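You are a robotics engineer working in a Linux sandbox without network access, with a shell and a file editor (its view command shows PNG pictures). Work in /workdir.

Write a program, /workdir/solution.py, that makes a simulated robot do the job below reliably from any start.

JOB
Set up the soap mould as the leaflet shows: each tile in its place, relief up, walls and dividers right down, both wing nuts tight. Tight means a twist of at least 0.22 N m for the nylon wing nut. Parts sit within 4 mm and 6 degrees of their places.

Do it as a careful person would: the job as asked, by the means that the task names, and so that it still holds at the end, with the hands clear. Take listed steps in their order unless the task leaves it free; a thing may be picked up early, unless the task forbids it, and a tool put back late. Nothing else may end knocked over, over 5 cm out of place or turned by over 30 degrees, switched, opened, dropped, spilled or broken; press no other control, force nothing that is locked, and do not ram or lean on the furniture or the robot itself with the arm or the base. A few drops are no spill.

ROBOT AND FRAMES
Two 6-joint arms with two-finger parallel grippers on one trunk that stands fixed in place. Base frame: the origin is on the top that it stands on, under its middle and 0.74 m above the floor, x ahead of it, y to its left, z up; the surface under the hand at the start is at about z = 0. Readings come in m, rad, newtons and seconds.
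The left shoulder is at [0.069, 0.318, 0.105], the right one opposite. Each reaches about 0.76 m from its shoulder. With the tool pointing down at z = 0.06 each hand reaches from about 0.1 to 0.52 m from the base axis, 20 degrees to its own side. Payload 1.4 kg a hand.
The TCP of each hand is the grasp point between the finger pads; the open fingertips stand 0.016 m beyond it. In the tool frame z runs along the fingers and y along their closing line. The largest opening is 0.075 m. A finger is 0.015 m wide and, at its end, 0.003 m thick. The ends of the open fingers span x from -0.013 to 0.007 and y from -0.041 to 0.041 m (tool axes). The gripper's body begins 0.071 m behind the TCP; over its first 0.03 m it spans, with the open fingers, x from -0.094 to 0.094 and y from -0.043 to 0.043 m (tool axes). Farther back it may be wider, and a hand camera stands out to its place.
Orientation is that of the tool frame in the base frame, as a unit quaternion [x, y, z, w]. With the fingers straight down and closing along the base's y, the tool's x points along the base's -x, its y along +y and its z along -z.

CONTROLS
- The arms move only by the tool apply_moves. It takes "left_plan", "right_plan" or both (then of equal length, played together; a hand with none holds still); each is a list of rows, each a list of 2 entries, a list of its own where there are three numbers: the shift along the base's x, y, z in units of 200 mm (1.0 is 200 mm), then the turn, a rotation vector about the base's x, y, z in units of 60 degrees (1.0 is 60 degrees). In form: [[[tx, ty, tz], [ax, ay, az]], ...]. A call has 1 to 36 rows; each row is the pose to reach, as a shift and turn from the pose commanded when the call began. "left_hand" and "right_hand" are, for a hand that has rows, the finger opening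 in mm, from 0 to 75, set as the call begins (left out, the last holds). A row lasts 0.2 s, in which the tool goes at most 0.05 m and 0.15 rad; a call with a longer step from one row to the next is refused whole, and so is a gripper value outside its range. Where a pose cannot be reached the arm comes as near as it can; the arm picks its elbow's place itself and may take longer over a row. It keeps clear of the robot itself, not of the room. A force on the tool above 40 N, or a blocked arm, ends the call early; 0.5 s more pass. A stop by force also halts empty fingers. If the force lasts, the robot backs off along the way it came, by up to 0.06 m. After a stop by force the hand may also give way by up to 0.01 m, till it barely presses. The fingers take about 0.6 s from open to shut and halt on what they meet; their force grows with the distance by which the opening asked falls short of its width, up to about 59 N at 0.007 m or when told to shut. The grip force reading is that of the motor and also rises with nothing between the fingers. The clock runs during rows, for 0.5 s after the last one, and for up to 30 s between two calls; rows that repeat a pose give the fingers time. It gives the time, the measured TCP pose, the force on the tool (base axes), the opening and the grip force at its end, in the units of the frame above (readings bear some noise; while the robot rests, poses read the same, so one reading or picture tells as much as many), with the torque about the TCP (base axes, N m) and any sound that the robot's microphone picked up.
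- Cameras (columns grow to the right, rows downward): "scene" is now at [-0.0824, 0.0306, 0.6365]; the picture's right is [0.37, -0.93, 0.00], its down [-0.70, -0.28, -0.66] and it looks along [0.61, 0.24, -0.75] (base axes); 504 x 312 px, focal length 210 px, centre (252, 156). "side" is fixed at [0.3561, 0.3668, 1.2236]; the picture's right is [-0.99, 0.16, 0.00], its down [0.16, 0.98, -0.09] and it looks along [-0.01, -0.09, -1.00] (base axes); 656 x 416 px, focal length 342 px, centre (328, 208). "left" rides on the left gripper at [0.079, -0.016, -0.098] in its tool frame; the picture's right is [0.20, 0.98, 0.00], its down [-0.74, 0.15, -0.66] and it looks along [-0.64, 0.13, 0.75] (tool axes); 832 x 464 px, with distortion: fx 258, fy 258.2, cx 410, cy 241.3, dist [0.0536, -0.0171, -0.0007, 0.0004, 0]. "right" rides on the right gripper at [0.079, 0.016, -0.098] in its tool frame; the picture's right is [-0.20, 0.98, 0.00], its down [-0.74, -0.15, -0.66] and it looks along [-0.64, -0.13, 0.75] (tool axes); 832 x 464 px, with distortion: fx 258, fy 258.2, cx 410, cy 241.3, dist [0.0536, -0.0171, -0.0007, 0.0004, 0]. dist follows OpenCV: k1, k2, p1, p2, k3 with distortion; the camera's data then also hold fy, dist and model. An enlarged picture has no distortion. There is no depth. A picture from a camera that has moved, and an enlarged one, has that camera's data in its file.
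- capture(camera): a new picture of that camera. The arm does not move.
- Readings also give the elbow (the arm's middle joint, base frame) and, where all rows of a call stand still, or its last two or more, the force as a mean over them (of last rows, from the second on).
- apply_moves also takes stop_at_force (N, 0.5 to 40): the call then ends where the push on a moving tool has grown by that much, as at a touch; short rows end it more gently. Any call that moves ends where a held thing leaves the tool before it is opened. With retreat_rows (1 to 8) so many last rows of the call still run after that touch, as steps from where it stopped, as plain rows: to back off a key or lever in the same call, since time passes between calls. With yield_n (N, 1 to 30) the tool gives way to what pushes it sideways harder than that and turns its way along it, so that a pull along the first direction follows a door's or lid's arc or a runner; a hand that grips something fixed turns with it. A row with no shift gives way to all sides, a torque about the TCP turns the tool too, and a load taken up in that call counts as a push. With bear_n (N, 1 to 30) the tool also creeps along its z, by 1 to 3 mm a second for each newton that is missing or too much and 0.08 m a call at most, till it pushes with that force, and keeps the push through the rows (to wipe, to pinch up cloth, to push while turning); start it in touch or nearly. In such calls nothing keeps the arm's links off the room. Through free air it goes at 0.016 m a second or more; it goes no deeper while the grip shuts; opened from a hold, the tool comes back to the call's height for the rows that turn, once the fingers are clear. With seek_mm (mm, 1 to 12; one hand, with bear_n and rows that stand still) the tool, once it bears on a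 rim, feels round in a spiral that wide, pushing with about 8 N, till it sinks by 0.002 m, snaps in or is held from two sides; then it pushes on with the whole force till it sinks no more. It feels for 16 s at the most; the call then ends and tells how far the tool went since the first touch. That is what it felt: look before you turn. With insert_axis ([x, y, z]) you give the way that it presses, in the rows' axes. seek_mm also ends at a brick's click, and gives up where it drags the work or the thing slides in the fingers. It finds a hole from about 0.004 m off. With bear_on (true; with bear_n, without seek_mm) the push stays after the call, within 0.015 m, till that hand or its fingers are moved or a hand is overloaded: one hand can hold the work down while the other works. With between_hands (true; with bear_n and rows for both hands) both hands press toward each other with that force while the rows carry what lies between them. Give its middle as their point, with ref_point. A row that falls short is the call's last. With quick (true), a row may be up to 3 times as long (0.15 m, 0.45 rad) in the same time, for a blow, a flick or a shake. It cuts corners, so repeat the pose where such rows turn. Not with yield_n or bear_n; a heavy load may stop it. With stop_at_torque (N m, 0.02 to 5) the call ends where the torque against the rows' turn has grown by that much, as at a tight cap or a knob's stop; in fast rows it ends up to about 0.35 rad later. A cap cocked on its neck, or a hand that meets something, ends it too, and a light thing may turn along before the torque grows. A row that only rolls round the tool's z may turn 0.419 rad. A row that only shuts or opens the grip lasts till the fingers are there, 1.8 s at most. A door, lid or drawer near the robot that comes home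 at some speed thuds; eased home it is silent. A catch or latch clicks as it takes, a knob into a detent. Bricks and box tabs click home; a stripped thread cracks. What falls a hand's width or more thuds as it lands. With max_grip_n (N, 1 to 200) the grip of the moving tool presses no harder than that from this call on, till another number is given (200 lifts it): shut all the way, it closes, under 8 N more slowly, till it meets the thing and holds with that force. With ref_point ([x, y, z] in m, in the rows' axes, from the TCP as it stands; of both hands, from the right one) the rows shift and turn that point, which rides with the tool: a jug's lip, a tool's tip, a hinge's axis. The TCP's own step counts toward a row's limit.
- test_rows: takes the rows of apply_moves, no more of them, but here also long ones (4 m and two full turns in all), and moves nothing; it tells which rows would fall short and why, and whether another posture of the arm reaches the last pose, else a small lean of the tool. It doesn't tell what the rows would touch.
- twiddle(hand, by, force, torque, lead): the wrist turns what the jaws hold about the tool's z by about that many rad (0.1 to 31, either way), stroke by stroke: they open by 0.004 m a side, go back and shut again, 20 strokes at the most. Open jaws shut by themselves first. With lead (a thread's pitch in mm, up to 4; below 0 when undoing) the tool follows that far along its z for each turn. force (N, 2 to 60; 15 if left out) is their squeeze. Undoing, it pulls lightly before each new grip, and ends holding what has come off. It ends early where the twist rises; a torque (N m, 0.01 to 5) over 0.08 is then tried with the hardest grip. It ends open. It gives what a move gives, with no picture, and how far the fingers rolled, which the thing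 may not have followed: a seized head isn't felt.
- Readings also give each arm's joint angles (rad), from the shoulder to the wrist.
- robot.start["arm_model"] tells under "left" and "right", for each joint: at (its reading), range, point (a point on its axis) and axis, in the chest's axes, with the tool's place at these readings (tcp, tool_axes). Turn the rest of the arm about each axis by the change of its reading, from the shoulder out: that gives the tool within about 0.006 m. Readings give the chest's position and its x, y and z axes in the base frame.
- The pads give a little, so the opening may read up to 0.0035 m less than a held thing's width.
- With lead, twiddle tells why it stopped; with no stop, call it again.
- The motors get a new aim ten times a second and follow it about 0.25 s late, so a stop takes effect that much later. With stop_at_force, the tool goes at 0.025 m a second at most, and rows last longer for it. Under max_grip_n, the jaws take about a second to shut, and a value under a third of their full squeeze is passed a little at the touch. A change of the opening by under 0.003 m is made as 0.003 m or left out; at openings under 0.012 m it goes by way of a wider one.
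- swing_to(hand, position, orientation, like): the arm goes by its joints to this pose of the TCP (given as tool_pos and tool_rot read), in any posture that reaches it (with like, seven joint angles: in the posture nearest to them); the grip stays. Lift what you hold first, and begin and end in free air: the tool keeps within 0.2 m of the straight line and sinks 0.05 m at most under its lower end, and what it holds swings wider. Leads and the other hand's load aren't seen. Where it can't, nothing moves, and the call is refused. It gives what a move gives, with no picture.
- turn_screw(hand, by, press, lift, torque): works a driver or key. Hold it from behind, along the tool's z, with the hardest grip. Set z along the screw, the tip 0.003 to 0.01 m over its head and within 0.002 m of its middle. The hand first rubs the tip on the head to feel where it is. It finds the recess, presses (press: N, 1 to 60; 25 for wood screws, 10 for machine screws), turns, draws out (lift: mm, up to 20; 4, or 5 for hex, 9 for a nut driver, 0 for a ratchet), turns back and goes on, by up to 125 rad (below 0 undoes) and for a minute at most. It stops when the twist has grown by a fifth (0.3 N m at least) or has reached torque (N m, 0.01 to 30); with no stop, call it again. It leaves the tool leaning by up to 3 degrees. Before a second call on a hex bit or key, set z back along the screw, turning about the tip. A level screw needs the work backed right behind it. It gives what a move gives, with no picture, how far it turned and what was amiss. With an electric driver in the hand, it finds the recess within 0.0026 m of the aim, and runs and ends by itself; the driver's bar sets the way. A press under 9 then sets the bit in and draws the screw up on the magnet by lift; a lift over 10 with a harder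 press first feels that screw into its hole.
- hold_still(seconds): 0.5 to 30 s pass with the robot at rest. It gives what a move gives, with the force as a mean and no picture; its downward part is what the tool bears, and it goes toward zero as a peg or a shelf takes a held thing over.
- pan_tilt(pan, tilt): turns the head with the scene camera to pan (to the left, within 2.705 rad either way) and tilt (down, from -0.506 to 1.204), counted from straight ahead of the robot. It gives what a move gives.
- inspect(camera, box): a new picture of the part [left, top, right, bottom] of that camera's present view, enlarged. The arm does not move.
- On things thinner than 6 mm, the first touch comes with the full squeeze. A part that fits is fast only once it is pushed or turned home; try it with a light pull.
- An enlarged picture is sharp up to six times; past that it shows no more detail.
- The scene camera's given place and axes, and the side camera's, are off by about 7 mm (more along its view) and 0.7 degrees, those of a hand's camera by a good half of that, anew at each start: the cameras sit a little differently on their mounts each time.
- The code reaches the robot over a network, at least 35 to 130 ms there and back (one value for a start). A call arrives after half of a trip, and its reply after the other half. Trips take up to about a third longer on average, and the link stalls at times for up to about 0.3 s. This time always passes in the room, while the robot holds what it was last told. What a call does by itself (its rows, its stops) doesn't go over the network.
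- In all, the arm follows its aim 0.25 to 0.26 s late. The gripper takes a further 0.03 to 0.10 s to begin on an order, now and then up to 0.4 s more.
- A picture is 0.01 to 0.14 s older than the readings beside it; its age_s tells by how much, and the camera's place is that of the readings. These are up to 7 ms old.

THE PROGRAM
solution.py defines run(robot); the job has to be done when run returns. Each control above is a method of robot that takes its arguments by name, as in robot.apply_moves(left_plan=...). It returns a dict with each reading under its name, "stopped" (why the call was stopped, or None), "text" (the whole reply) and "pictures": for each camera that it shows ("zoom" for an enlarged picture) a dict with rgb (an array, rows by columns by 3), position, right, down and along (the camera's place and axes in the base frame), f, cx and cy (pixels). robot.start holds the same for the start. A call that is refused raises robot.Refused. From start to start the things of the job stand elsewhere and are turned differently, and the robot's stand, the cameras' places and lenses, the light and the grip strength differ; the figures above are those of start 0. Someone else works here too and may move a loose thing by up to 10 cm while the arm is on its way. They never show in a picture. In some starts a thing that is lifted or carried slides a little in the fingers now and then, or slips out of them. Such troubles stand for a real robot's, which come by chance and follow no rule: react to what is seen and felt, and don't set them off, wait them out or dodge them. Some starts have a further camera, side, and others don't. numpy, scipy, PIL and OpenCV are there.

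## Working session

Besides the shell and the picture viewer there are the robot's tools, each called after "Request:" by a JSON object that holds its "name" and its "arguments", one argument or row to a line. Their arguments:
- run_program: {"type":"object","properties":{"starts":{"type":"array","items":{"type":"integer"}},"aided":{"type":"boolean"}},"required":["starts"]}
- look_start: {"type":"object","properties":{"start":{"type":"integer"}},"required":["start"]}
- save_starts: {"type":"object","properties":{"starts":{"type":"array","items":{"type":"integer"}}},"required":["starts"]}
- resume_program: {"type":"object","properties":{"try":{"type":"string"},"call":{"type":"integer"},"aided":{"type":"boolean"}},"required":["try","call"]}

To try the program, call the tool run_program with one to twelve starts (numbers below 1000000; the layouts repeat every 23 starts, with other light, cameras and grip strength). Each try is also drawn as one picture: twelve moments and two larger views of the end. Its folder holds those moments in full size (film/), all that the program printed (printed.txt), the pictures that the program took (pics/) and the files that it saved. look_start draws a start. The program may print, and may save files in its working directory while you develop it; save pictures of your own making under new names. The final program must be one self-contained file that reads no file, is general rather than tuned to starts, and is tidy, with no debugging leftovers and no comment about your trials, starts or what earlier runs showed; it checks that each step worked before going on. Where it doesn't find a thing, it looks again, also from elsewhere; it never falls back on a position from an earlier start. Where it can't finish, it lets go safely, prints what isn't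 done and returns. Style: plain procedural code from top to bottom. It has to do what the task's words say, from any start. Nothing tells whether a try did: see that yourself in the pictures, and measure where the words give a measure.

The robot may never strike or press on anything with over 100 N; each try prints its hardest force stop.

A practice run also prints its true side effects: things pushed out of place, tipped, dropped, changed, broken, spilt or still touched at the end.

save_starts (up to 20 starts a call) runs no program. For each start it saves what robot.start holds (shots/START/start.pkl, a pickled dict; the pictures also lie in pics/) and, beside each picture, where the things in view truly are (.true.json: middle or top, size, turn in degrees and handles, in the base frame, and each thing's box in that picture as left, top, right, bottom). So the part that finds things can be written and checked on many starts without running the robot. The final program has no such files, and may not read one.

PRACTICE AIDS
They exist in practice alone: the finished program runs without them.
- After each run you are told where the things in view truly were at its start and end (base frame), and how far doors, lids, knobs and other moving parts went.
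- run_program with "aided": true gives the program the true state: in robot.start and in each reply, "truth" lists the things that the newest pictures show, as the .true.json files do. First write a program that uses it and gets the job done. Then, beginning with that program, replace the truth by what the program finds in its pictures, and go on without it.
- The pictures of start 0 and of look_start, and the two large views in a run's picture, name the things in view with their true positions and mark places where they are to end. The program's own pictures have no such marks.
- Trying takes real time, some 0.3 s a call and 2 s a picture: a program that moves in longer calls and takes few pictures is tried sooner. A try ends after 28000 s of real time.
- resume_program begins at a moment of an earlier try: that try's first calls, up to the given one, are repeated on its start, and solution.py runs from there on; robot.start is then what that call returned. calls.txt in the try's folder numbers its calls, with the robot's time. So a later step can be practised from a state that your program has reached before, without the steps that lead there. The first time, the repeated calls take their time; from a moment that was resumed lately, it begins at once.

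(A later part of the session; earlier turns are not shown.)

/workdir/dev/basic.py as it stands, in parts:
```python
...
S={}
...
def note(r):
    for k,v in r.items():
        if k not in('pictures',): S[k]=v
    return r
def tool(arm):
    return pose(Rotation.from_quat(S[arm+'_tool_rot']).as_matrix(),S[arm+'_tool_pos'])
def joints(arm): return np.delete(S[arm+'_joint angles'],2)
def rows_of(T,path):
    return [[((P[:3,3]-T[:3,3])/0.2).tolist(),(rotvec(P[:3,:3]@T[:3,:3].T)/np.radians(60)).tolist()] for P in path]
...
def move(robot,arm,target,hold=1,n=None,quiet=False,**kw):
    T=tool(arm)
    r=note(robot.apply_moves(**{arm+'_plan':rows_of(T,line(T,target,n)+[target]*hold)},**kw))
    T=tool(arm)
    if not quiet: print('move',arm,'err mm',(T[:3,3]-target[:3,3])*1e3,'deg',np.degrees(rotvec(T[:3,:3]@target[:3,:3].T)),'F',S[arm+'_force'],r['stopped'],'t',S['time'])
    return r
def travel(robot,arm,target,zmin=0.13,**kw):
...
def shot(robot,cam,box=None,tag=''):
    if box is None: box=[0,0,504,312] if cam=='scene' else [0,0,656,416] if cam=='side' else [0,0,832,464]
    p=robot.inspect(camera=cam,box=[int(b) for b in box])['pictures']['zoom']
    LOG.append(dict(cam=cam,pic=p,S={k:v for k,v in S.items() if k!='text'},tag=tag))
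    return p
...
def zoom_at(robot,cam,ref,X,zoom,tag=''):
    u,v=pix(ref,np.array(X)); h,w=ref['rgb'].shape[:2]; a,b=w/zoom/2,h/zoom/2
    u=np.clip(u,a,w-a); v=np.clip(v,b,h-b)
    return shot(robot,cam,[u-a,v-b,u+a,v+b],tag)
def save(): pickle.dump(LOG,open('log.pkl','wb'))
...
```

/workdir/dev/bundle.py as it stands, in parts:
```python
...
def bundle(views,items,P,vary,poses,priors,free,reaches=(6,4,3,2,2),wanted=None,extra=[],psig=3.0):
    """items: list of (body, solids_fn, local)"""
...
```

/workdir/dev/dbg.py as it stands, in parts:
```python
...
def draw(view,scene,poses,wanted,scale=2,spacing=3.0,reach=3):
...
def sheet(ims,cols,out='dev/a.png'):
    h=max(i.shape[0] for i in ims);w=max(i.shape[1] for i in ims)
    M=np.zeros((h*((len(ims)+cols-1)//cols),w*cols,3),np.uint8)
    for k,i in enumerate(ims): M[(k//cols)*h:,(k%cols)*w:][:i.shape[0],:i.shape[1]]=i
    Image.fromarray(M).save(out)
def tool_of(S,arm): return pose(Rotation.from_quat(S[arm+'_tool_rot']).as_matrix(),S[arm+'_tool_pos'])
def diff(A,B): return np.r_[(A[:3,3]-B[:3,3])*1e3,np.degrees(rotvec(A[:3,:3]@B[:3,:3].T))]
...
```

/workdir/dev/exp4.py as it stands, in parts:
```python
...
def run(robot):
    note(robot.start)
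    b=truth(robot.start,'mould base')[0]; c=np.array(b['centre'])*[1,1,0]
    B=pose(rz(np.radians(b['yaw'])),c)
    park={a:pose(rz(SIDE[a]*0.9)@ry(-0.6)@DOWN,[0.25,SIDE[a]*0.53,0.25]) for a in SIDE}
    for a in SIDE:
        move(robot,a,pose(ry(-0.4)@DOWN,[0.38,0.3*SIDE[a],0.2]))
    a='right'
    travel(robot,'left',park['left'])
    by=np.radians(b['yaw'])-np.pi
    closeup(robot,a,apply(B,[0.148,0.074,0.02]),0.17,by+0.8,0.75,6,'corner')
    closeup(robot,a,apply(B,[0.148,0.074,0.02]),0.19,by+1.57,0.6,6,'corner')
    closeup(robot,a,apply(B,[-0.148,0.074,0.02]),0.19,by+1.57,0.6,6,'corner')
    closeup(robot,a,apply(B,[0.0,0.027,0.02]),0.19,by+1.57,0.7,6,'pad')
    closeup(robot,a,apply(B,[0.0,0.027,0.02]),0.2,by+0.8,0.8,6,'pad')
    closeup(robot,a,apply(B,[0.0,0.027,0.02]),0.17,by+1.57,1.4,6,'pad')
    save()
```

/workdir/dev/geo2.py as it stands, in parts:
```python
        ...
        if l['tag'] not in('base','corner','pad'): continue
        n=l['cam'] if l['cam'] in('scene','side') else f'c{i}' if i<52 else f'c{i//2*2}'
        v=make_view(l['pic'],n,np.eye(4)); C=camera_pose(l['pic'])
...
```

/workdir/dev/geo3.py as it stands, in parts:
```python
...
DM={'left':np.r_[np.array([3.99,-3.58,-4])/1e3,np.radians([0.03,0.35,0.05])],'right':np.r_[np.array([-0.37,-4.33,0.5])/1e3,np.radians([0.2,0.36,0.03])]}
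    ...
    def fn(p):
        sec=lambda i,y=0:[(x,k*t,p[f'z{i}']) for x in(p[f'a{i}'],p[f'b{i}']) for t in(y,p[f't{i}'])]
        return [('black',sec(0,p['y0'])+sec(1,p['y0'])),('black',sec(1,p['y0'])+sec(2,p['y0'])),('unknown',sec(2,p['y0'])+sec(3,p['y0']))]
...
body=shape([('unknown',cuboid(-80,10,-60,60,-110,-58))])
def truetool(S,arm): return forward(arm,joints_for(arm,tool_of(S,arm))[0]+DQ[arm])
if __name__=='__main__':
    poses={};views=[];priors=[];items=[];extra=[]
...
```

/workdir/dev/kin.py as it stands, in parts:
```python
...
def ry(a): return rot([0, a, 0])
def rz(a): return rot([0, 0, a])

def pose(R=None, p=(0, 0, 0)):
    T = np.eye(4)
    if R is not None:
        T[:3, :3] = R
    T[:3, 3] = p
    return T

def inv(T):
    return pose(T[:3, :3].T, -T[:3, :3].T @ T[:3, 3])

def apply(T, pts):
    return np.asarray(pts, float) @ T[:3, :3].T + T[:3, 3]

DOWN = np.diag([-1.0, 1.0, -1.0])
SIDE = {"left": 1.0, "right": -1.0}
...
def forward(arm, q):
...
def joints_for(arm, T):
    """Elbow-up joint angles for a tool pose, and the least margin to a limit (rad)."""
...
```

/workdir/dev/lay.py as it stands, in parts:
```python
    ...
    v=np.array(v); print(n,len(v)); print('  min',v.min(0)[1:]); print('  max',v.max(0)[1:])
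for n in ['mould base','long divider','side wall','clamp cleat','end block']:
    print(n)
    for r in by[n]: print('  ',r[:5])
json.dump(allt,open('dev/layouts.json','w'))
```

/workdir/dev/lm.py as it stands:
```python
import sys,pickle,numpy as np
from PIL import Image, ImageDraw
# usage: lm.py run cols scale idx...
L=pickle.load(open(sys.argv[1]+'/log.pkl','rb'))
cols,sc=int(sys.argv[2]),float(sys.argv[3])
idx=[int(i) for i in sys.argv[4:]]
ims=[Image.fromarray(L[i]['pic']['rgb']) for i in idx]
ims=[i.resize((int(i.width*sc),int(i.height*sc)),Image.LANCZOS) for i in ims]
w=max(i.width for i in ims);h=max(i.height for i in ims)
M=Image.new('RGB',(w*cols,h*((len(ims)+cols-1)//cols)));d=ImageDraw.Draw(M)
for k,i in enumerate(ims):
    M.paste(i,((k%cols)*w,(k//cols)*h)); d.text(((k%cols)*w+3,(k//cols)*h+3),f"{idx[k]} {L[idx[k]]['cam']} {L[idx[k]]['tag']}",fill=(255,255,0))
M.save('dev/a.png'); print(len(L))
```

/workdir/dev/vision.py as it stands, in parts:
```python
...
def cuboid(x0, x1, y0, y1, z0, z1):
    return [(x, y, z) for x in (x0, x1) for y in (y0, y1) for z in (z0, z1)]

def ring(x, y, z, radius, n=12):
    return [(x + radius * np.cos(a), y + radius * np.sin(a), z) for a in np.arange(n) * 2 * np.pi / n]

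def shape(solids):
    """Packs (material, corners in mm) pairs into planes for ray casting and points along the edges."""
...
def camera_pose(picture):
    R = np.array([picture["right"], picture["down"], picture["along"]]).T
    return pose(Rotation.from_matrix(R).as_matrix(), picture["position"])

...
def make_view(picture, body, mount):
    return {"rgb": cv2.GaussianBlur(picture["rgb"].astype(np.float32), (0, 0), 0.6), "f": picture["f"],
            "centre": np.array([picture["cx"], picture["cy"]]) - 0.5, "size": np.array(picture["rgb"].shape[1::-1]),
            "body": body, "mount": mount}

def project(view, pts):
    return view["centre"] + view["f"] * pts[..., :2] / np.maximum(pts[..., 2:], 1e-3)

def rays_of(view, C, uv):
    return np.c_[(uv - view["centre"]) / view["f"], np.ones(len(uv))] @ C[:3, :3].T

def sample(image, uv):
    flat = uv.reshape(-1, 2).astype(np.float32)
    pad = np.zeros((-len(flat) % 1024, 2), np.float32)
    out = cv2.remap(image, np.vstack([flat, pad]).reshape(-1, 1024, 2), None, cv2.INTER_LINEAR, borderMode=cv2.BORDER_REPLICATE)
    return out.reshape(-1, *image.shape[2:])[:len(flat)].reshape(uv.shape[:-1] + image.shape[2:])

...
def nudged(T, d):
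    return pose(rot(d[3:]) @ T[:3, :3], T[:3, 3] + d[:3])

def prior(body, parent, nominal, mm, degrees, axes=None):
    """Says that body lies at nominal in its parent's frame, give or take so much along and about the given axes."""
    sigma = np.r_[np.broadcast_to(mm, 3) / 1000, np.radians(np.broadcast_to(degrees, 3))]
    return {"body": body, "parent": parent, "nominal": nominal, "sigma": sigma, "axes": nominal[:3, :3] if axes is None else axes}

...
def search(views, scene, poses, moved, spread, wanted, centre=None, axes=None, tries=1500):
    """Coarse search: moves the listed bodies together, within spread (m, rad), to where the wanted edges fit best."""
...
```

View /workdir/dev/a.png

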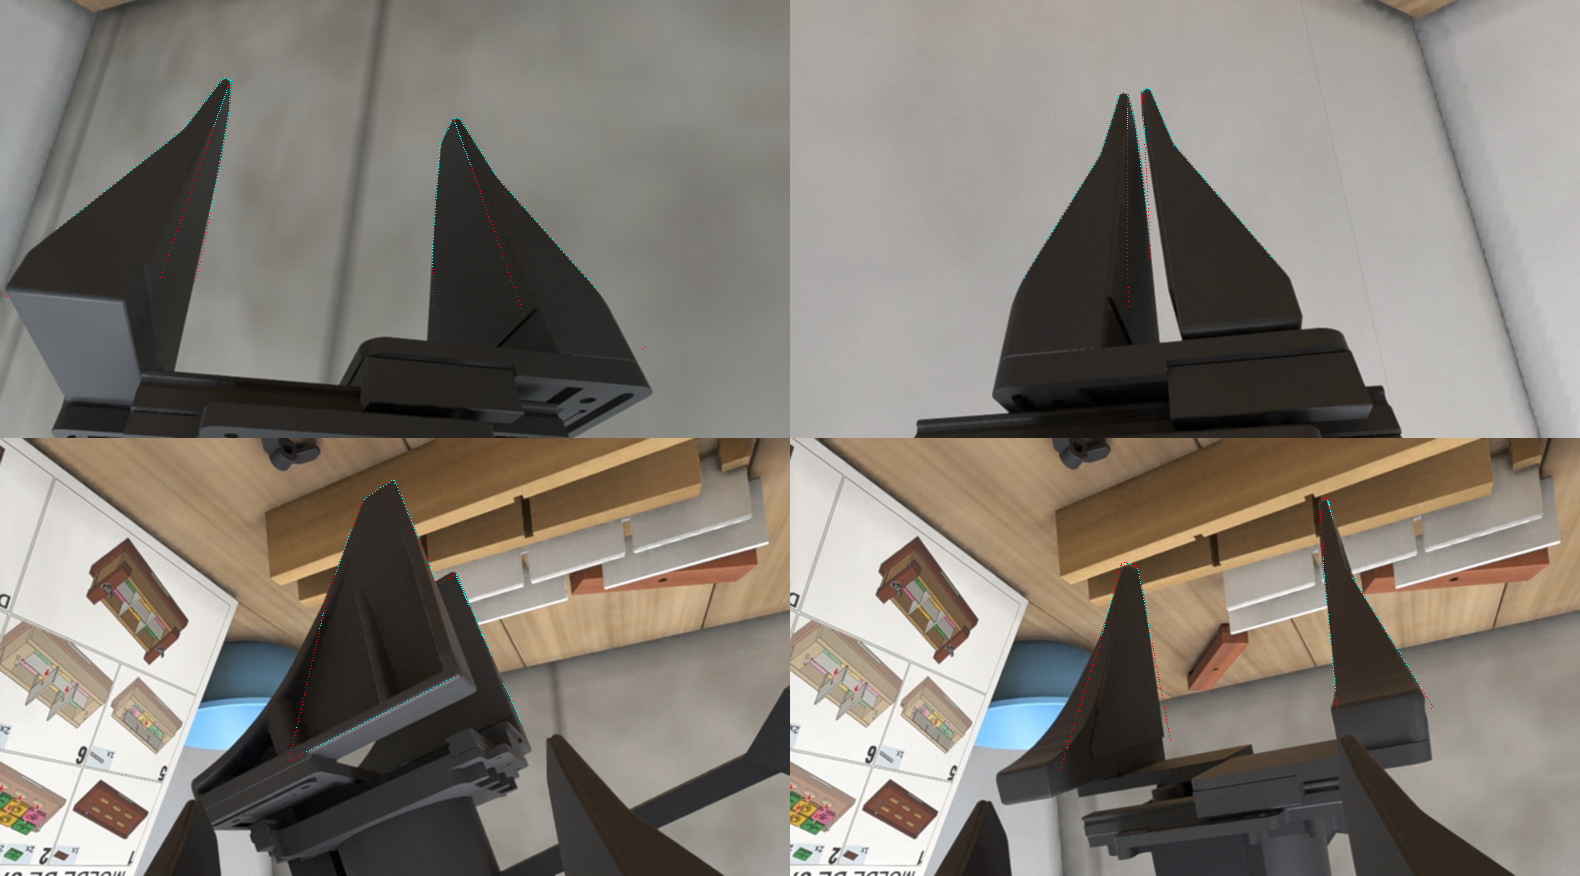

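```bash
cd /workdir && cat > dev/geo4.py <<'EOF'
import pickle,time
for f in ['kin','vision','dbg','bundle']: exec(open(f'dev/{f}.py').read())
def finger(k):
    sec=lambda z,a,b,t:[(x,k*y,z) for x in(a,b) for y in(0.3,t)]
    return shape([('black',sec(16,7.3,-5,2.77)+sec(-12.7,7.7,-27.6,7.76)),('black',sec(-12.7,7.7,-27.6,7.76)+sec(-60,7.6,-48,27.6))])
body=shape([('unknown',cuboid(-80,10,-60,60,-110,-56))])
F={k:finger(k) for k in(1,-1)}
def undist(p):
    K=np.array([[p['f'],0,p['cx']-0.5],[0,p['fy'],p['cy']-0.5],[0,0,1]]);K2=K.copy();K2[1,1]=p['f']
    return {**p,'rgb':cv2.undistort(p['rgb'],K,p['dist'],None,K2)}
out={'left':[],'right':[]}
for i in range(23):
    s=pickle.load(open(f'shots/{i}/start.pkl','rb'))
    for a in SIDE:
        T=tool_of(s,a); p=undist(s['pictures'][a]); M=inv(T)@camera_pose(p)
        v=make_view(p,'cam',np.eye(4)); poses={'hand':T,'cam':T@M}
        scene=[('hand',F[k],pose(None,[0,k*0.0375,0])) for k in F]+[('hand',body,np.eye(4))]
        ps=search([v],scene,poses,['cam'],[.004,.004,.004,.005,.005,.005],['hand'])
        r=fit([v],scene,ps,[prior('cam','hand',M,5,0.4)],['cam'],['hand'],reaches=(5,3,2),spacing=2)
        Mt=inv(T)@r['poses']['cam']
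        out[a].append(np.r_[diff(Mt,M),r['support']['hand'][0],M[:3,3]*1e3])
for a in out:
    o=np.array(out[a]); print(a,'mean',o.mean(0),'\n  sd',o.std(0),'\n  corr given',[np.corrcoef(o[:,k],o[:,7+k])[0,1].round(2) for k in range(3)])
EOF
python3 dev/geo4.py
cat > dev/geo5.py <<'EOF'
import pickle,time,json
src=open('dev/geo3.py').read(); exec(src[:src.index('P0=')]); exec(src[src.index('def truetool'):src.index("if __name__")])
g2=open('dev/geo2.py').read(); exec(g2[g2.index('def bev'):g2.index('if __name__')])
P0=dict(H=18,rimx=11.4,rimy=11.8,rh=8.86,ch=1.45,px=73,py=26.5,pa=22.1,pb=10.1,ph=6,pc=1.5,sx=122.8,sr=3,top=93.5,L=152,W=78,ch2=3,pc2=3,
  wl=140,wt=7,wh=50,wg=36.5,wgw=2.5,wgd=5, bl=51,bt=15,bh=50,bgw=2.5,bgd=5,bhx=0,bhr=3.6,
  dl=111.5,dt=2,dh=50,dg=36.5,dgw=2.5,dgd=25, sl=55.5,sgw=2.5,sgd=25, cl=78,ct=15,chh=24,cb=12,ci=66,chr=3.6, ta=33.5,tb=23.5,th=15)
def wall(p):
    l,t,h,g,w,d=[p[k] for k in('wl','wt','wh','wg','wgw','wgd')]
    return [('pine',cuboid(-l,l,-t,t-d,0,h))]+[('pine',cuboid(a,b,t-d,t,0,h)) for a,b in[(-l,-g-w),(-g+w,g-w),(g+w,l)]]
def wall2(p): return [(m,[(x,-y,z) for x,y,z in q]) for m,q in wall(p)]
def block(p):
    l,t,h,w,d=[p[k] for k in('bl','bt','bh','bgw','bgd')]
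    return [('pine',cuboid(-t+d,t,-l,l,0,h)),('pine',cuboid(-t,-t+d,w,l,0,h)),('pine',cuboid(-t,-t+d,-l,-w,0,h)),('hole',ring(p['bhx'],0,h-1,p['bhr'])+ring(p['bhx'],0,h+.05,p['bhr']))]
def longd(p):
    l,t,h,g,w,d=[p[k] for k in('dl','dt','dh','dg','dgw','dgd')]
    return [('white',cuboid(-l,l,-t,t,0,h-d))]+[('white',cuboid(a,b,-t,t,h-d,h)) for a,b in[(-l,-g-w),(-g+w,g-w),(g+w,l)]]
def shortd(p):
    l,t,h,w,d=[p[k] for k in('sl','dt','dh','sgw','sgd')]
    return [('white',cuboid(-l,l,-t,t,d,h))]+[('white',cuboid(a,b,-t,t,0,d)) for a,b in[(-l,-w),(w,l)]]
def cleat(p):
    l,t,h,b,i=[p[k] for k in('cl','ct','chh','cb','ci')]
    return [('red',cuboid(-t,t,-l,l,b,h)),('red',cuboid(-t,t,i,l,0,b)),('red',cuboid(-t,t,-l,-i,0,b)),('hole',ring(0,0,h-1,p['chr'])+ring(0,0,h+.05,p['chr']))]
def tile(m): return lambda p:[(m,cuboid(-p['ta'],p['ta'],-p['tb'],p['tb'],0,p['th']))]
FN={'mould base':base_solids,'side wall':wall,'end block':block,'long divider':longd,'short divider':shortd,'clamp cleat':cleat,'sun tile':tile('yellow'),'leaf tile':tile('green'),'flower tile':tile('pink')}
def finger(k):
    sec=lambda z,a,b,t:[(x,k*y,z) for x in(a,b) for y in(-1,t+1)]
    return shape([('unknown',sec(17,8,-6,2.77)+sec(-12.7,8,-28,7.76)),('unknown',sec(-12.7,8,-28,7.76)+sec(-60,8,-60,27.6))])
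FI={k:finger(k) for k in(1,-1)}; body=shape([('unknown',cuboid(-80,10,-60,60,-110,-56))])
if __name__=='__main__':
    lay=json.load(open('dev/layouts.json'))['1']
    poses={};items=[];priors=[];free=[]
    for k,t in enumerate(lay):
        n=t['name']+str(k); poses[n]=pose(rz(np.radians(t['yaw'])),t['centre'][:2]+[t['foot_top_z'][0]]); items.append((n,FN[t['name']],np.eye(4)))
        if 'wall' in n and len(sys.argv)>1: pass
        priors.append(prior(n,None,poses[n],[1,1,0.4 if 'div' in n else 0.01],[3 if 'div' in n else 0.01,0.01,0.6])); free.append(n)
    names=list(free); views=[]; extra=[]
    cache={fn:shape(fn(P0)) for fn in FN.values()}; scene=[(n,cache[fn],l) for n,fn,l in items]
    for i,l in list(enumerate(L6[:28]))+[(100+i,l) for i,l in enumerate(L) if l['cam'] in SIDE and l['tag']=='base' and i%2==0]:
        a=l['cam']; n=f'c{i//2*2}'
        v=make_view(l['pic'],n,np.eye(4)); v['i']=i; v['only']=names+[n]
        if n not in poses:
            M=nudged(inv(tool_of(l['S'],a))@camera_pose(l['pic']),DM[a]); poses[n]=truetool(l['S'],a)@M
            ex=[(n,FI[k],inv(M)@pose(None,[0,k*0.0375,0])) for k in FI]+[(n,body,inv(M))]; extra+=ex
            priors.append(prior(n,None,poses[n],4,1)); free.append(n)
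            ps=search([v],scene+ex,poses,[n],[.003,.003,.003,.01,.01,.01],names)
            r=fit([v],scene+ex,ps,priors[-1:],[n],names); poses=r['poses']
        views.append(v)
    vary=list(P0)[list(P0).index('wl'):]
    P,poses,scene=bundle(views,items,P0,vary,poses,priors,free,reaches=(8,6,5,4,3,2,2),extra=extra)
    for p in priors[:len(names)]:
        if 'div' in p['body']: print(p['body'],diff(poses[p['body']],p['nominal']))
    pickle.dump((P,poses),open('dev/geo5.pkl','wb'))
    sheet([draw(v,[s for s in scene+extra if s[0] in v['only']],poses,names,scale=0.72,spacing=1) for v in views if v['i'] in(3,5,7,11,15,21)],3)
EOF
sed -i 's/^import pickle,time,json/import pickle,time,json,sys/' dev/geo5.py; python3 dev/geo5.py
```

```text
left mean [ -0.26  -1.02   0.26  -0.11   0.16  -0.2    0.82  78.96 -16.02 -97.66] 
  sd [3.89 2.11 3.99 0.25 0.2  0.12 0.05 0.98 0.91 0.2 ] 
  corr given [np.float64(-0.28), np.float64(-0.1), np.float64(-0.29)]
right mean [  1.67   0.02  -1.73   0.07   0.17   0.25   0.87  78.87  16.59 -97.54] 
  sd [3.34 3.53 3.9  0.23 0.21 0.15 0.01 0.91 1.02 0.18] 
  corr given [np.float64(-0.22), np.float64(-0.51), np.float64(-0.11)]
wl=139.78(0.06)  wt=6.91(0.01)  wh=49.54(0.02)  wg=37.48(0.10)  wgw=2.26(0.10)  wgd=0.00(0.01)  bl=50.73(0.04)  bt=14.97(0.02)  bh=49.69(0.05)  bgw=2.94(0.05)  bgd=5.02(0.08)  bhx=0.00(0.06)  bhr=3.71(0.04)  dl=111.63(0.07)  dt=2.10(0.01)  dh=48.58(0.11)  dg=36.54(0.04)  dgw=2.71(0.03)  dgd=25.04(0.11)  sl=55.59(0.04)  sgw=2.68(0.07)  sgd=23.89(0.29)  cl=77.83(0.08)  ct=15.00(0.02)  chh=23.20(0.08)  cb=9.77(0.13)  ci=67.97(0.24)  chr=3.90(0.05)  ta=33.38(0.02)  tb=23.39(0.02)  th=12.39(0.04)
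good [0.8  0.78 0.8  0.77 0.92 0.92 0.92 0.85 0.89 0.84 0.98 0.93 0.85 0.83 0.89 0.91 0.91 0.94 1.   0.89 0.88 0.91 0.86 0.94 0.95 0.87 0.9  0.89 0.87 0.9  0.85 0.9  0.86 0.91 0.84 0.9  0.89 0.89 0.87
 0.83 0.92 0.92 0.87]
long divider8 [ 0.85  1.08  0.33  1.13  0.07 -0.1 ]
short divider10 [ 0.69  0.55  1.29  0.08  0.01 -0.15]
short divider11 [ 0.52  0.03  1.22  0.1   0.01 -0.09]
```

View /workdir/dev/a.png

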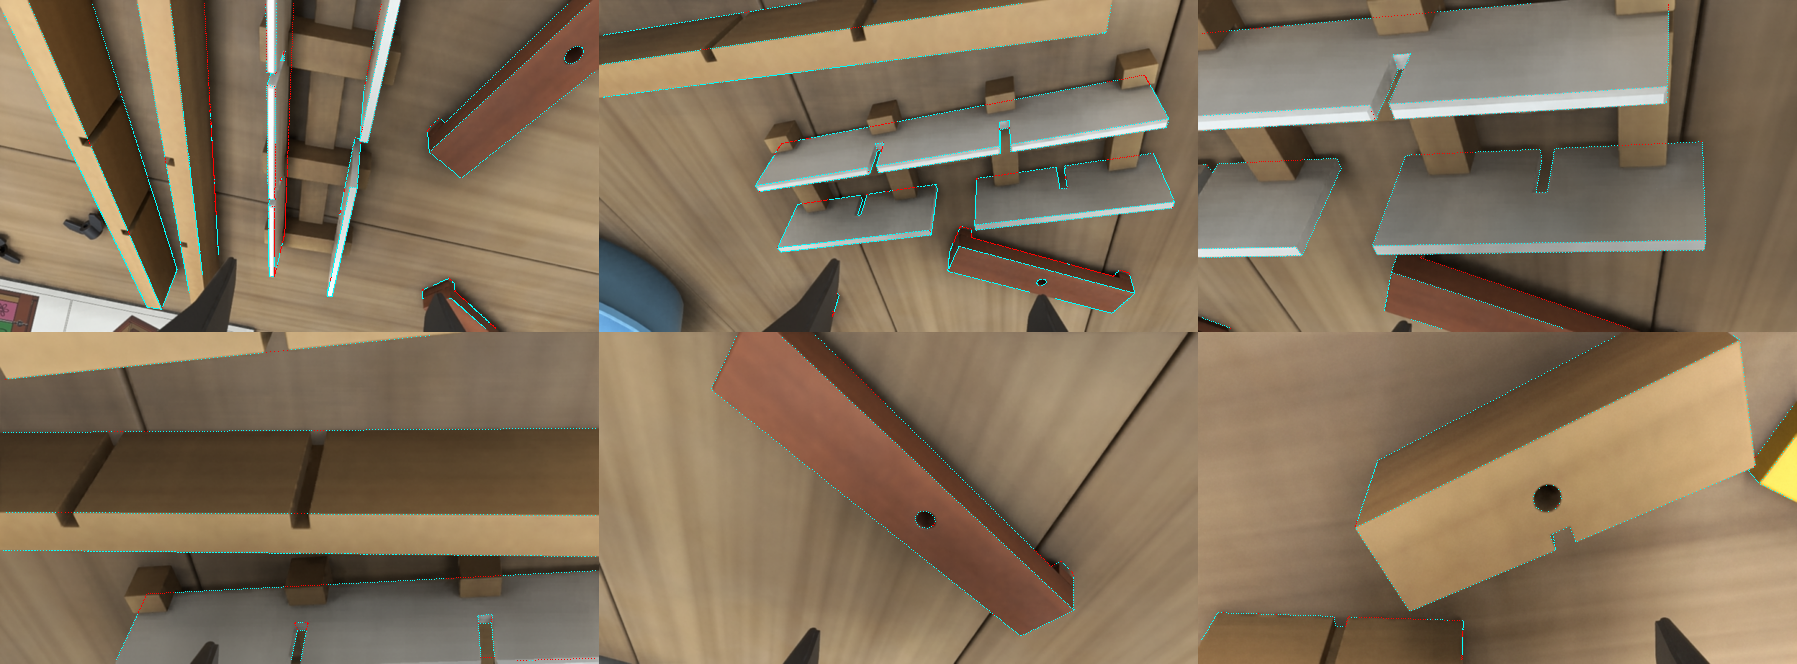

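```bash
cd /workdir && cat > dev/geo6.py <<'EOF'
import sys
src=open('dev/geo5.py').read(); exec(src[:src.rindex("if __name__")])
P,poses=pickle.load(open('dev/geo5.pkl','rb'))
def ortho(v,C,c,half,z,res,yaw=0):
    n=int(2*half/res); g=(np.arange(n)-n/2+.5)*res
    X=np.stack([*np.meshgrid(g,-g),np.zeros((n,n))],-1)@rz(yaw).T+[c[0],c[1],z]
    im=np.clip(sample(v['rgb'],project(v,apply(inv(C),X))),0,255).astype(np.uint8).copy()
    return im
def grid(im,half,res,step):
    n=im.shape[0]
    for k in np.arange(-int(half/step),int(half/step)+1):
        p=int(n/2+k*step/res); im[p:p+1,::4]=(255,255,0) if k else (255,0,0); im[::4,p:p+1]=(255,255,0) if k else (255,0,0)
    return im
if __name__=='__main__':
    ims=[]
    for i in (17,19):
        v=make_view(L6[i]['pic'],'c',np.eye(4)); C=poses[f'c{i//2*2}']
        g=v['rgb'].mean(2); m=(np.abs(v['rgb'][...,0]-v['rgb'][...,2])<8)&(g<90); m[:,:100]=0; yy,xx=np.nonzero(m); r=rays_of(v,C,np.array([[xx.mean(),yy.mean()]]))[0]
        c=C[:3,3]+r*(0.005-C[2,3])/r[2]; print(c)
        ims.append(grid(np.clip(ortho(v,C,c,0.03,0.005,0.0001)*1.5,0,255).astype(np.uint8),0.03,0.0001,0.005))
    v=make_view(L6[2]['pic'],'c',np.eye(4)); T=poses['long divider8']
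    ims.append(grid(ortho(v,poses['c2'],T[:3,3],0.15,0.017,0.0005,np.radians(4)),0.15,0.0005,0.02))
    sheet(ims,3)
EOF
python3 dev/geo6.py
```

```text
[0.43 0.15 0.01]
[0.44 0.15 0.01]
```

View /workdir/dev/a.png

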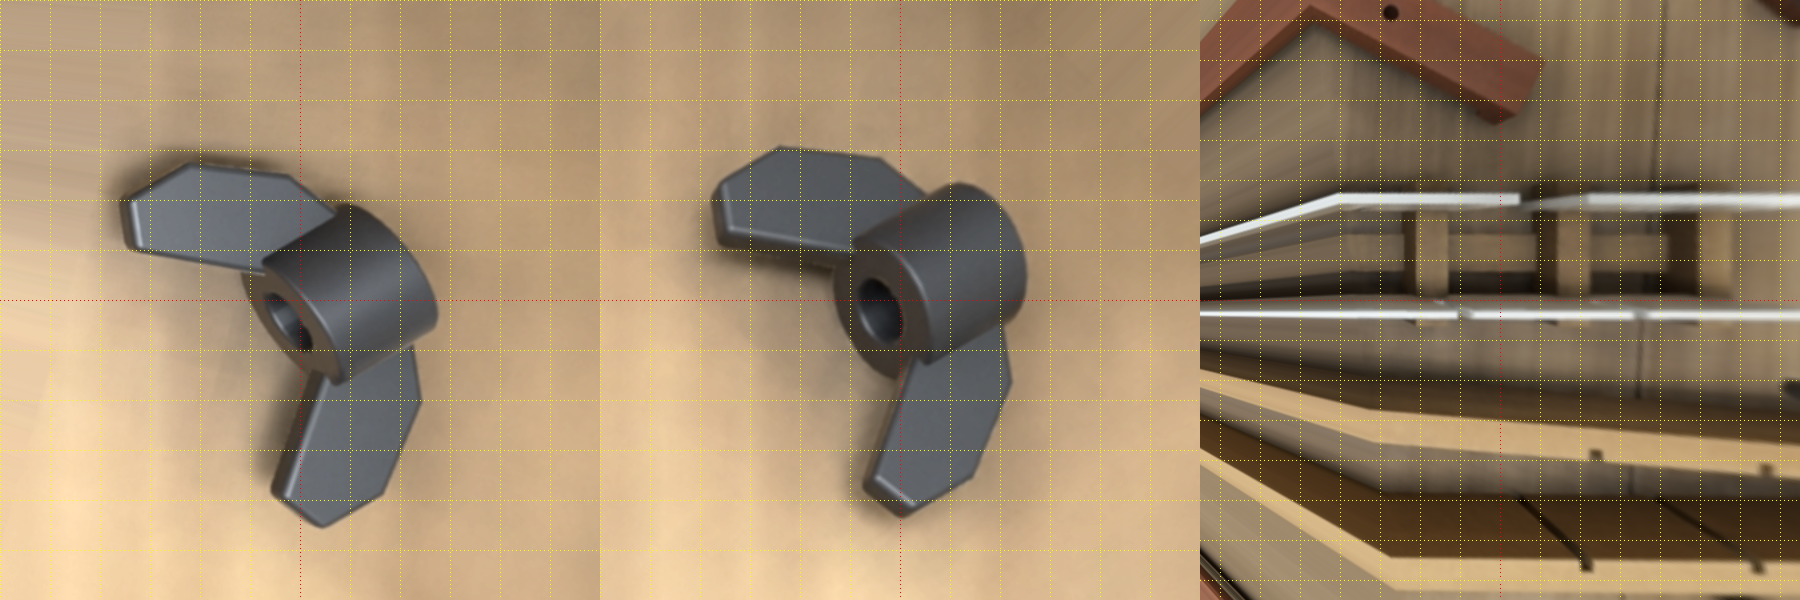

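```bash
cd /workdir && cat > dev/exp5.py <<'EOF'
def run(robot):
    note(robot.start)
    rec=[]
    rng=np.random.default_rng(0)
    REST=np.array([-0.2,-0.6,1.4,0.9,np.pi/2,0])
    for a in SIDE:
        move(robot,a,pose(ry(-0.4)@DOWN,[0.38,0.3*SIDE[a],0.2]))
        travel(robot,a,forward(a,REST))
    for pan,tilt in[(0,0.95),(0.6,0.85),(-0.45,0.85)]:
        note(robot.pan_tilt(pan=pan,tilt=tilt))
        sc=shot(robot,'scene',tag='all')
        zoom_at(robot,'scene',sc,[0.266,-0.021,0.02],2.5,'base')
    a='right'
    for T0 in [pose(rz(0.3)@ry(-0.2)@DOWN,[0.3,-0.05,0.135]),pose(rz(-0.5)@ry(-0.4)@DOWN,[0.5,-0.2,0.10])]:
        travel(robot,a,T0)
        r=note(robot.swing_to(hand=a,position=T0[:3,3].tolist(),orientation=Rotation.from_matrix(T0[:3,:3]).as_quat().tolist()))
        print(r['text'][:200])
        C=T0.copy(); q0=joints_for(a,T0)[0]
        for k in range(60):
            if k<24: q=q0+0.004*np.array([1,-1,1,-1,1,1])*[0,1,2,3,4,5,6,5,4,3,2,1,0,-1,-2,-3,-4,-5,-6,-5,-4,-3,-2,-1][k]
            else: q=q0+rng.normal(size=6)*0.012
            N=forward(a,q)
            if k>=45:
                path=[forward(a,q+0.012*s) for s in(1,-0.8,0.6,-0.4,0.2)]+[N]
            else: path=[N]*2
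            note(robot.apply_moves(right_plan=rows_of(C,path))); C=N
            rec.append((q,joints(a),joints_for(a,tool(a))[0],S[a+'_force'],S[a+'_wrist_torque']))
    pickle.dump(rec,open('rec.pkl','wb'))
    save()
EOF
cat dev/kin.py dev/basic.py dev/exp5.py > solution.py
```

```text
(no output)
```

Request:
{"name": "run_program", "arguments": {
  "starts": [1]
}}

```text
start 1: the program ran to its end; ended at 158 s after 137 calls; force stops 0; side effects: none; picture: runs/008_start1/film.png
truly, at the start (base frame, m): mould base middle [0.266, -0.021, 0.047], turned 166.0 degrees; flower tile middle [0.415, -0.18, 0.007], turned 0.0 degrees; sun tile middle [0.522, -0.286, 0.007], turned 20.0 degrees; leaf tile middle [0.416, -0.323, 0.007], turned 109.0 degrees; leaf tile middle [0.497, -0.169, 0.007], turned 0.0 degrees; sun tile middle [0.259, -0.216, 0.007], turned -121.0 degrees; flower tile middle [0.62, -0.212, 0.007], turned 4.0 degrees; long divider middle [0.281, 0.316, 0.03], turned 4.0 degrees; side wall middle [0.344, 0.208, 0.025], turned -177.0 degrees; end block middle [0.24, -0.327, 0.025], turned -163.0 degrees; short divider middle [0.208, 0.359, 0.03], turned 4.0 degrees; clamp cleat middle [0.215, 0.453, 0.012], turned -114.0 degrees; side wall middle [0.344, 0.261, 0.025], turned -1.0 degrees; end block middle [0.314, -0.414, 0.025], turned -10.0 degrees; short divider middle [0.348, 0.369, 0.03], turned 4.0 degrees; clamp cleat middle [0.469, 0.544, 0.012], turned -34.0 degrees
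truly, at the end (base frame, m): mould base middle [0.266, -0.021, 0.047], turned 166.0 degrees; flower tile middle [0.415, -0.18, 0.007], turned 0.0 degrees; sun tile middle [0.522, -0.286, 0.007], turned 20.0 degrees; leaf tile middle [0.416, -0.323, 0.007], turned 109.0 degrees; leaf tile middle [0.497, -0.169, 0.007], turned 0.0 degrees; sun tile middle [0.259, -0.216, 0.007], turned -121.0 degrees; flower tile middle [0.62, -0.212, 0.007], turned 4.0 degrees; long divider middle [0.281, 0.316, 0.03], turned 4.0 degrees; side wall middle [0.344, 0.208, 0.025], turned -177.0 degrees; end block middle [0.24, -0.327, 0.025], turned -163.0 degrees; short divider middle [0.208, 0.359, 0.03], turned 4.0 degrees; clamp cleat middle [0.215, 0.453, 0.012], turned -114.0 degrees; side wall middle [0.344, 0.261, 0.025], turned -1.0 degrees; end block middle [0.314, -0.414, 0.025], turned -10.0 degrees; short divider middle [0.348, 0.369, 0.03], turned 4.0 degrees; clamp cleat middle [0.469, 0.544, 0.012], turned -34.0 degrees
move left err mm [ 0.8 -1.8  0.4] deg [-0.2701  0.4333  0.179 ] F [1.5, -0.3, 0.8] None t 1.6
move right err mm [-0.5  2.3 -0.8] deg [ 0.1578  0.3209 -0.2018] F [2.0, 0.9, 1.1] None t 5.7
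time: 17.1
left_tool_pos: [0.2937, 0.3491, 0.455]
left_tool_rot: [-0.078, 0.751, 0.07, 0.652]
left_force: [0.3, -1.6, -0.6]
left_wrist_torque: [-0.03, 0.02, 0.0]
left_opening: 0.0751
left_finger_force
time: 89.2
left_tool_pos: [0.2925, 0.3492, 0.4581]
left_tool_rot: [-0.077, 0.747, 0.07, 0.656]
left_force: [-0.7, 0.0, 0.1]
left_wrist_torque: [0.0, 0.03, 0.02]
left_opening: 0.0751
left_finger_force:
```

```bash
cd /workdir; python3 -c "import matplotlib; print(matplotlib.__version__)"; cat > dev/t.py <<'EOF'
import pickle,numpy as np,glob
np.set_printoptions(precision=1,suppress=True,linewidth=200)
rec=pickle.load(open(sorted(glob.glob('runs/*'))[-1]+'/rec.pkl','rb'))
for s in (0,60):
    c=np.array([r[0] for r in rec[s:s+60]]);m=np.array([r[2] for r in rec[s:s+60]])
    print('cmd-meas mrad ramp');print(((c-m)*1e3)[:24].T)
    d=np.diff(c,axis=0,prepend=c[:1]); e=(c-m)*1e3
    for j in range(6):
        k=np.arange(24,45); up=k[d[k,j]>0.015]; dn=k[d[k,j]<-0.015]
        print(j,'up',e[up,j],'down',e[dn,j],'dither mean/sd',e[45:,j].mean().round(1),e[45:,j].std().round(1))
EOF
python3 dev/t.py;  python3 dev/lm.py $(ls -d runs/* | tail -1) 3 1 0 2 4
```

```text
cmd-meas mrad ramp
[[ -2.2   1.3   1.5   4.3   8.3   3.9   6.5   1.9   1.6  -2.4  -5.   -5.1  -4.1  -7.6  -3.5  -4.   -2.8  -5.   -1.8   0.1   2.    4.2   5.5   5.5]
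 [  6.4   1.1  -0.8  -5.   -9.   -9.9 -13.7  -8.8  -4.2  -1.    2.8   7.7  10.4   7.5   3.9   8.5   4.6   8.9   6.8   3.4  -2.4  -4.   -8.4 -10.1]
 [ -5.1   1.    2.8  -1.    3.    3.1   6.5   0.7  -8.2 -10.7 -14.4 -15.3 -16.5  -9.6  -4.3  -8.3  -4.3  -8.7  -6.5  -2.8   2.7   5.7   9.8   6.8]
 [  3.8  -2.7  -5.2   2.9  -1.1  -4.1  -7.8  -4.2   5.6   2.9   7.1   9.9  11.7   7.1   3.2   6.9   1.4   5.7   1.9  -0.8  -4.7  -1.4  -5.3  -3. ]
 [ -1.    4.1   3.2   8.9  12.9   6.8  10.5   4.8   2.9  -2.   -5.8  -2.6  -7.3 -10.3  -5.8  -9.2  -4.9  -8.6  -6.1  -3.4   0.5   2.6   6.4   8.8]
 [  2.9   6.3   2.8   5.8   9.8   4.5   7.1   2.6   0.2  -6.4  -9.   -3.4  -2.3  -6.4  -7.4  -7.9  -4.1  -6.3  -7.9  -3.9   0.    0.7   4.    8.5]]
0 up [ 6.8 11.5  5.4  4.8] down [-0.9 -7.4 -4.2 -3.1 -4.2] dither mean/sd -0.9 2.1
1 up [ 4.8  9.8 10.7  3.3  7.2] down [-13.6 -13.2  -5.8 -18.9] dither mean/sd -1.0 5.0
2 up [6.8 5.5 6. ] down [ -7.1 -14.8  -8.2  -2. ] dither mean/sd -2.9 3.4
3 up [5.1 5.3 6.9 6.4 4.6] down [ -5.9  -5.7  -5.8  -6.4  -6.6 -13.6] dither mean/sd -1.2 3.3
4 up [12.3 11.8] down [-3.1 -2.7] dither mean/sd -0.2 1.8
5 up [6.] down [-2.3 -3.7 -2.3 -7.8] dither mean/sd -0.5 2.3
cmd-meas mrad ramp
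[[ -0.6  -0.8   1.6   5.9   3.9   5.7   6.3   2.1  -1.3  -3.9  -5.2  -6.6  -6.2  -6.3  -6.1  -5.6  -8.9  -6.2  -7.1  -3.5  -0.4   1.4   2.8   5.9]
 [  7.    4.   -0.6  -3.7  -7.4 -10.9 -14.7  -7.8  -5.9  -2.7   2.4   4.4   8.7  11.7  12.    8.7  12.3  15.2  12.5   8.2   4.8   0.6  -1.4  -6.2]
 [ -2.7  -0.1   6.   -0.1   2.    5.1   9.2  -2.5  -3.6  -4.5  -4.5   0.7  -4.6  -6.8  -8.5  -1.1  -4.5  -7.4  -7.1  -2.7   0.8   5.6   4.9   7.9]
 [  3.2   0.5  -5.5  -1.8  -3.4  -6.3  -5.7   3.   -0.9   0.8   1.9  -4.2   1.7   3.9   3.5  -4.1   0.3   4.2   4.7   0.4  -3.6  -6.9  -1.8  -5.2]
 [ 11.6   4.9   8.4  14.6  12.1   9.3  14.1  10.1   5.6   1.7  -2.6  -4.   -6.9 -10.1  -7.5  -9.4 -13.   -8.2 -11.5  -7.6  -3.6  -1.1   1.4   4.5]
 [  8.2   0.9   3.3   3.    6.2   4.7   7.8   3.6  -0.7  -5.3  -8.3 -10.5 -12.1  -8.5 -11.7  -8.   -9.3 -11.4  -8.7  -5.2  -0.    2.1   8.1   5.2]]
0 up [5.7 3.3 5.9 1.9 3.  7. ] down [-8.4 -3.3 -5.1 -7.1 -3.9] dither mean/sd -0.6 1.4
1 up [24.4 10.9  0.4  1.7] down [-19.2 -19.   -6.9 -17.4 -13.7 -22.1] dither mean/sd -6.0 6.2
2 up [-5.2  6.3] down [-10.1   4.8] dither mean/sd 1.8 4.5
3 up [0.7 9.  5.4 9.1 8.9] down [ -6.6  -7.5  -1.5  -6.9  -1.3 -11.5  -7.3] dither mean/sd -2.4 4.3
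4 up [9.1 8.  9.2 1.5] down [-8.2 -8.5 -4.2 -3.7 -3.4] dither mean/sd 1.2 2.0
5 up [3.9 5.7 7.3 5.4] down [-6.9 -6.4] dither mean/sd -0.7 1.9
6Traceback (most recent call last):
  File "<string>", line 1, in <module>
    import matplotlib; print(matplotlib.__version__)
    ^^^^^^^^^^^^^^^^^
ModuleNotFoundError: No module named 'matplotlib'
```

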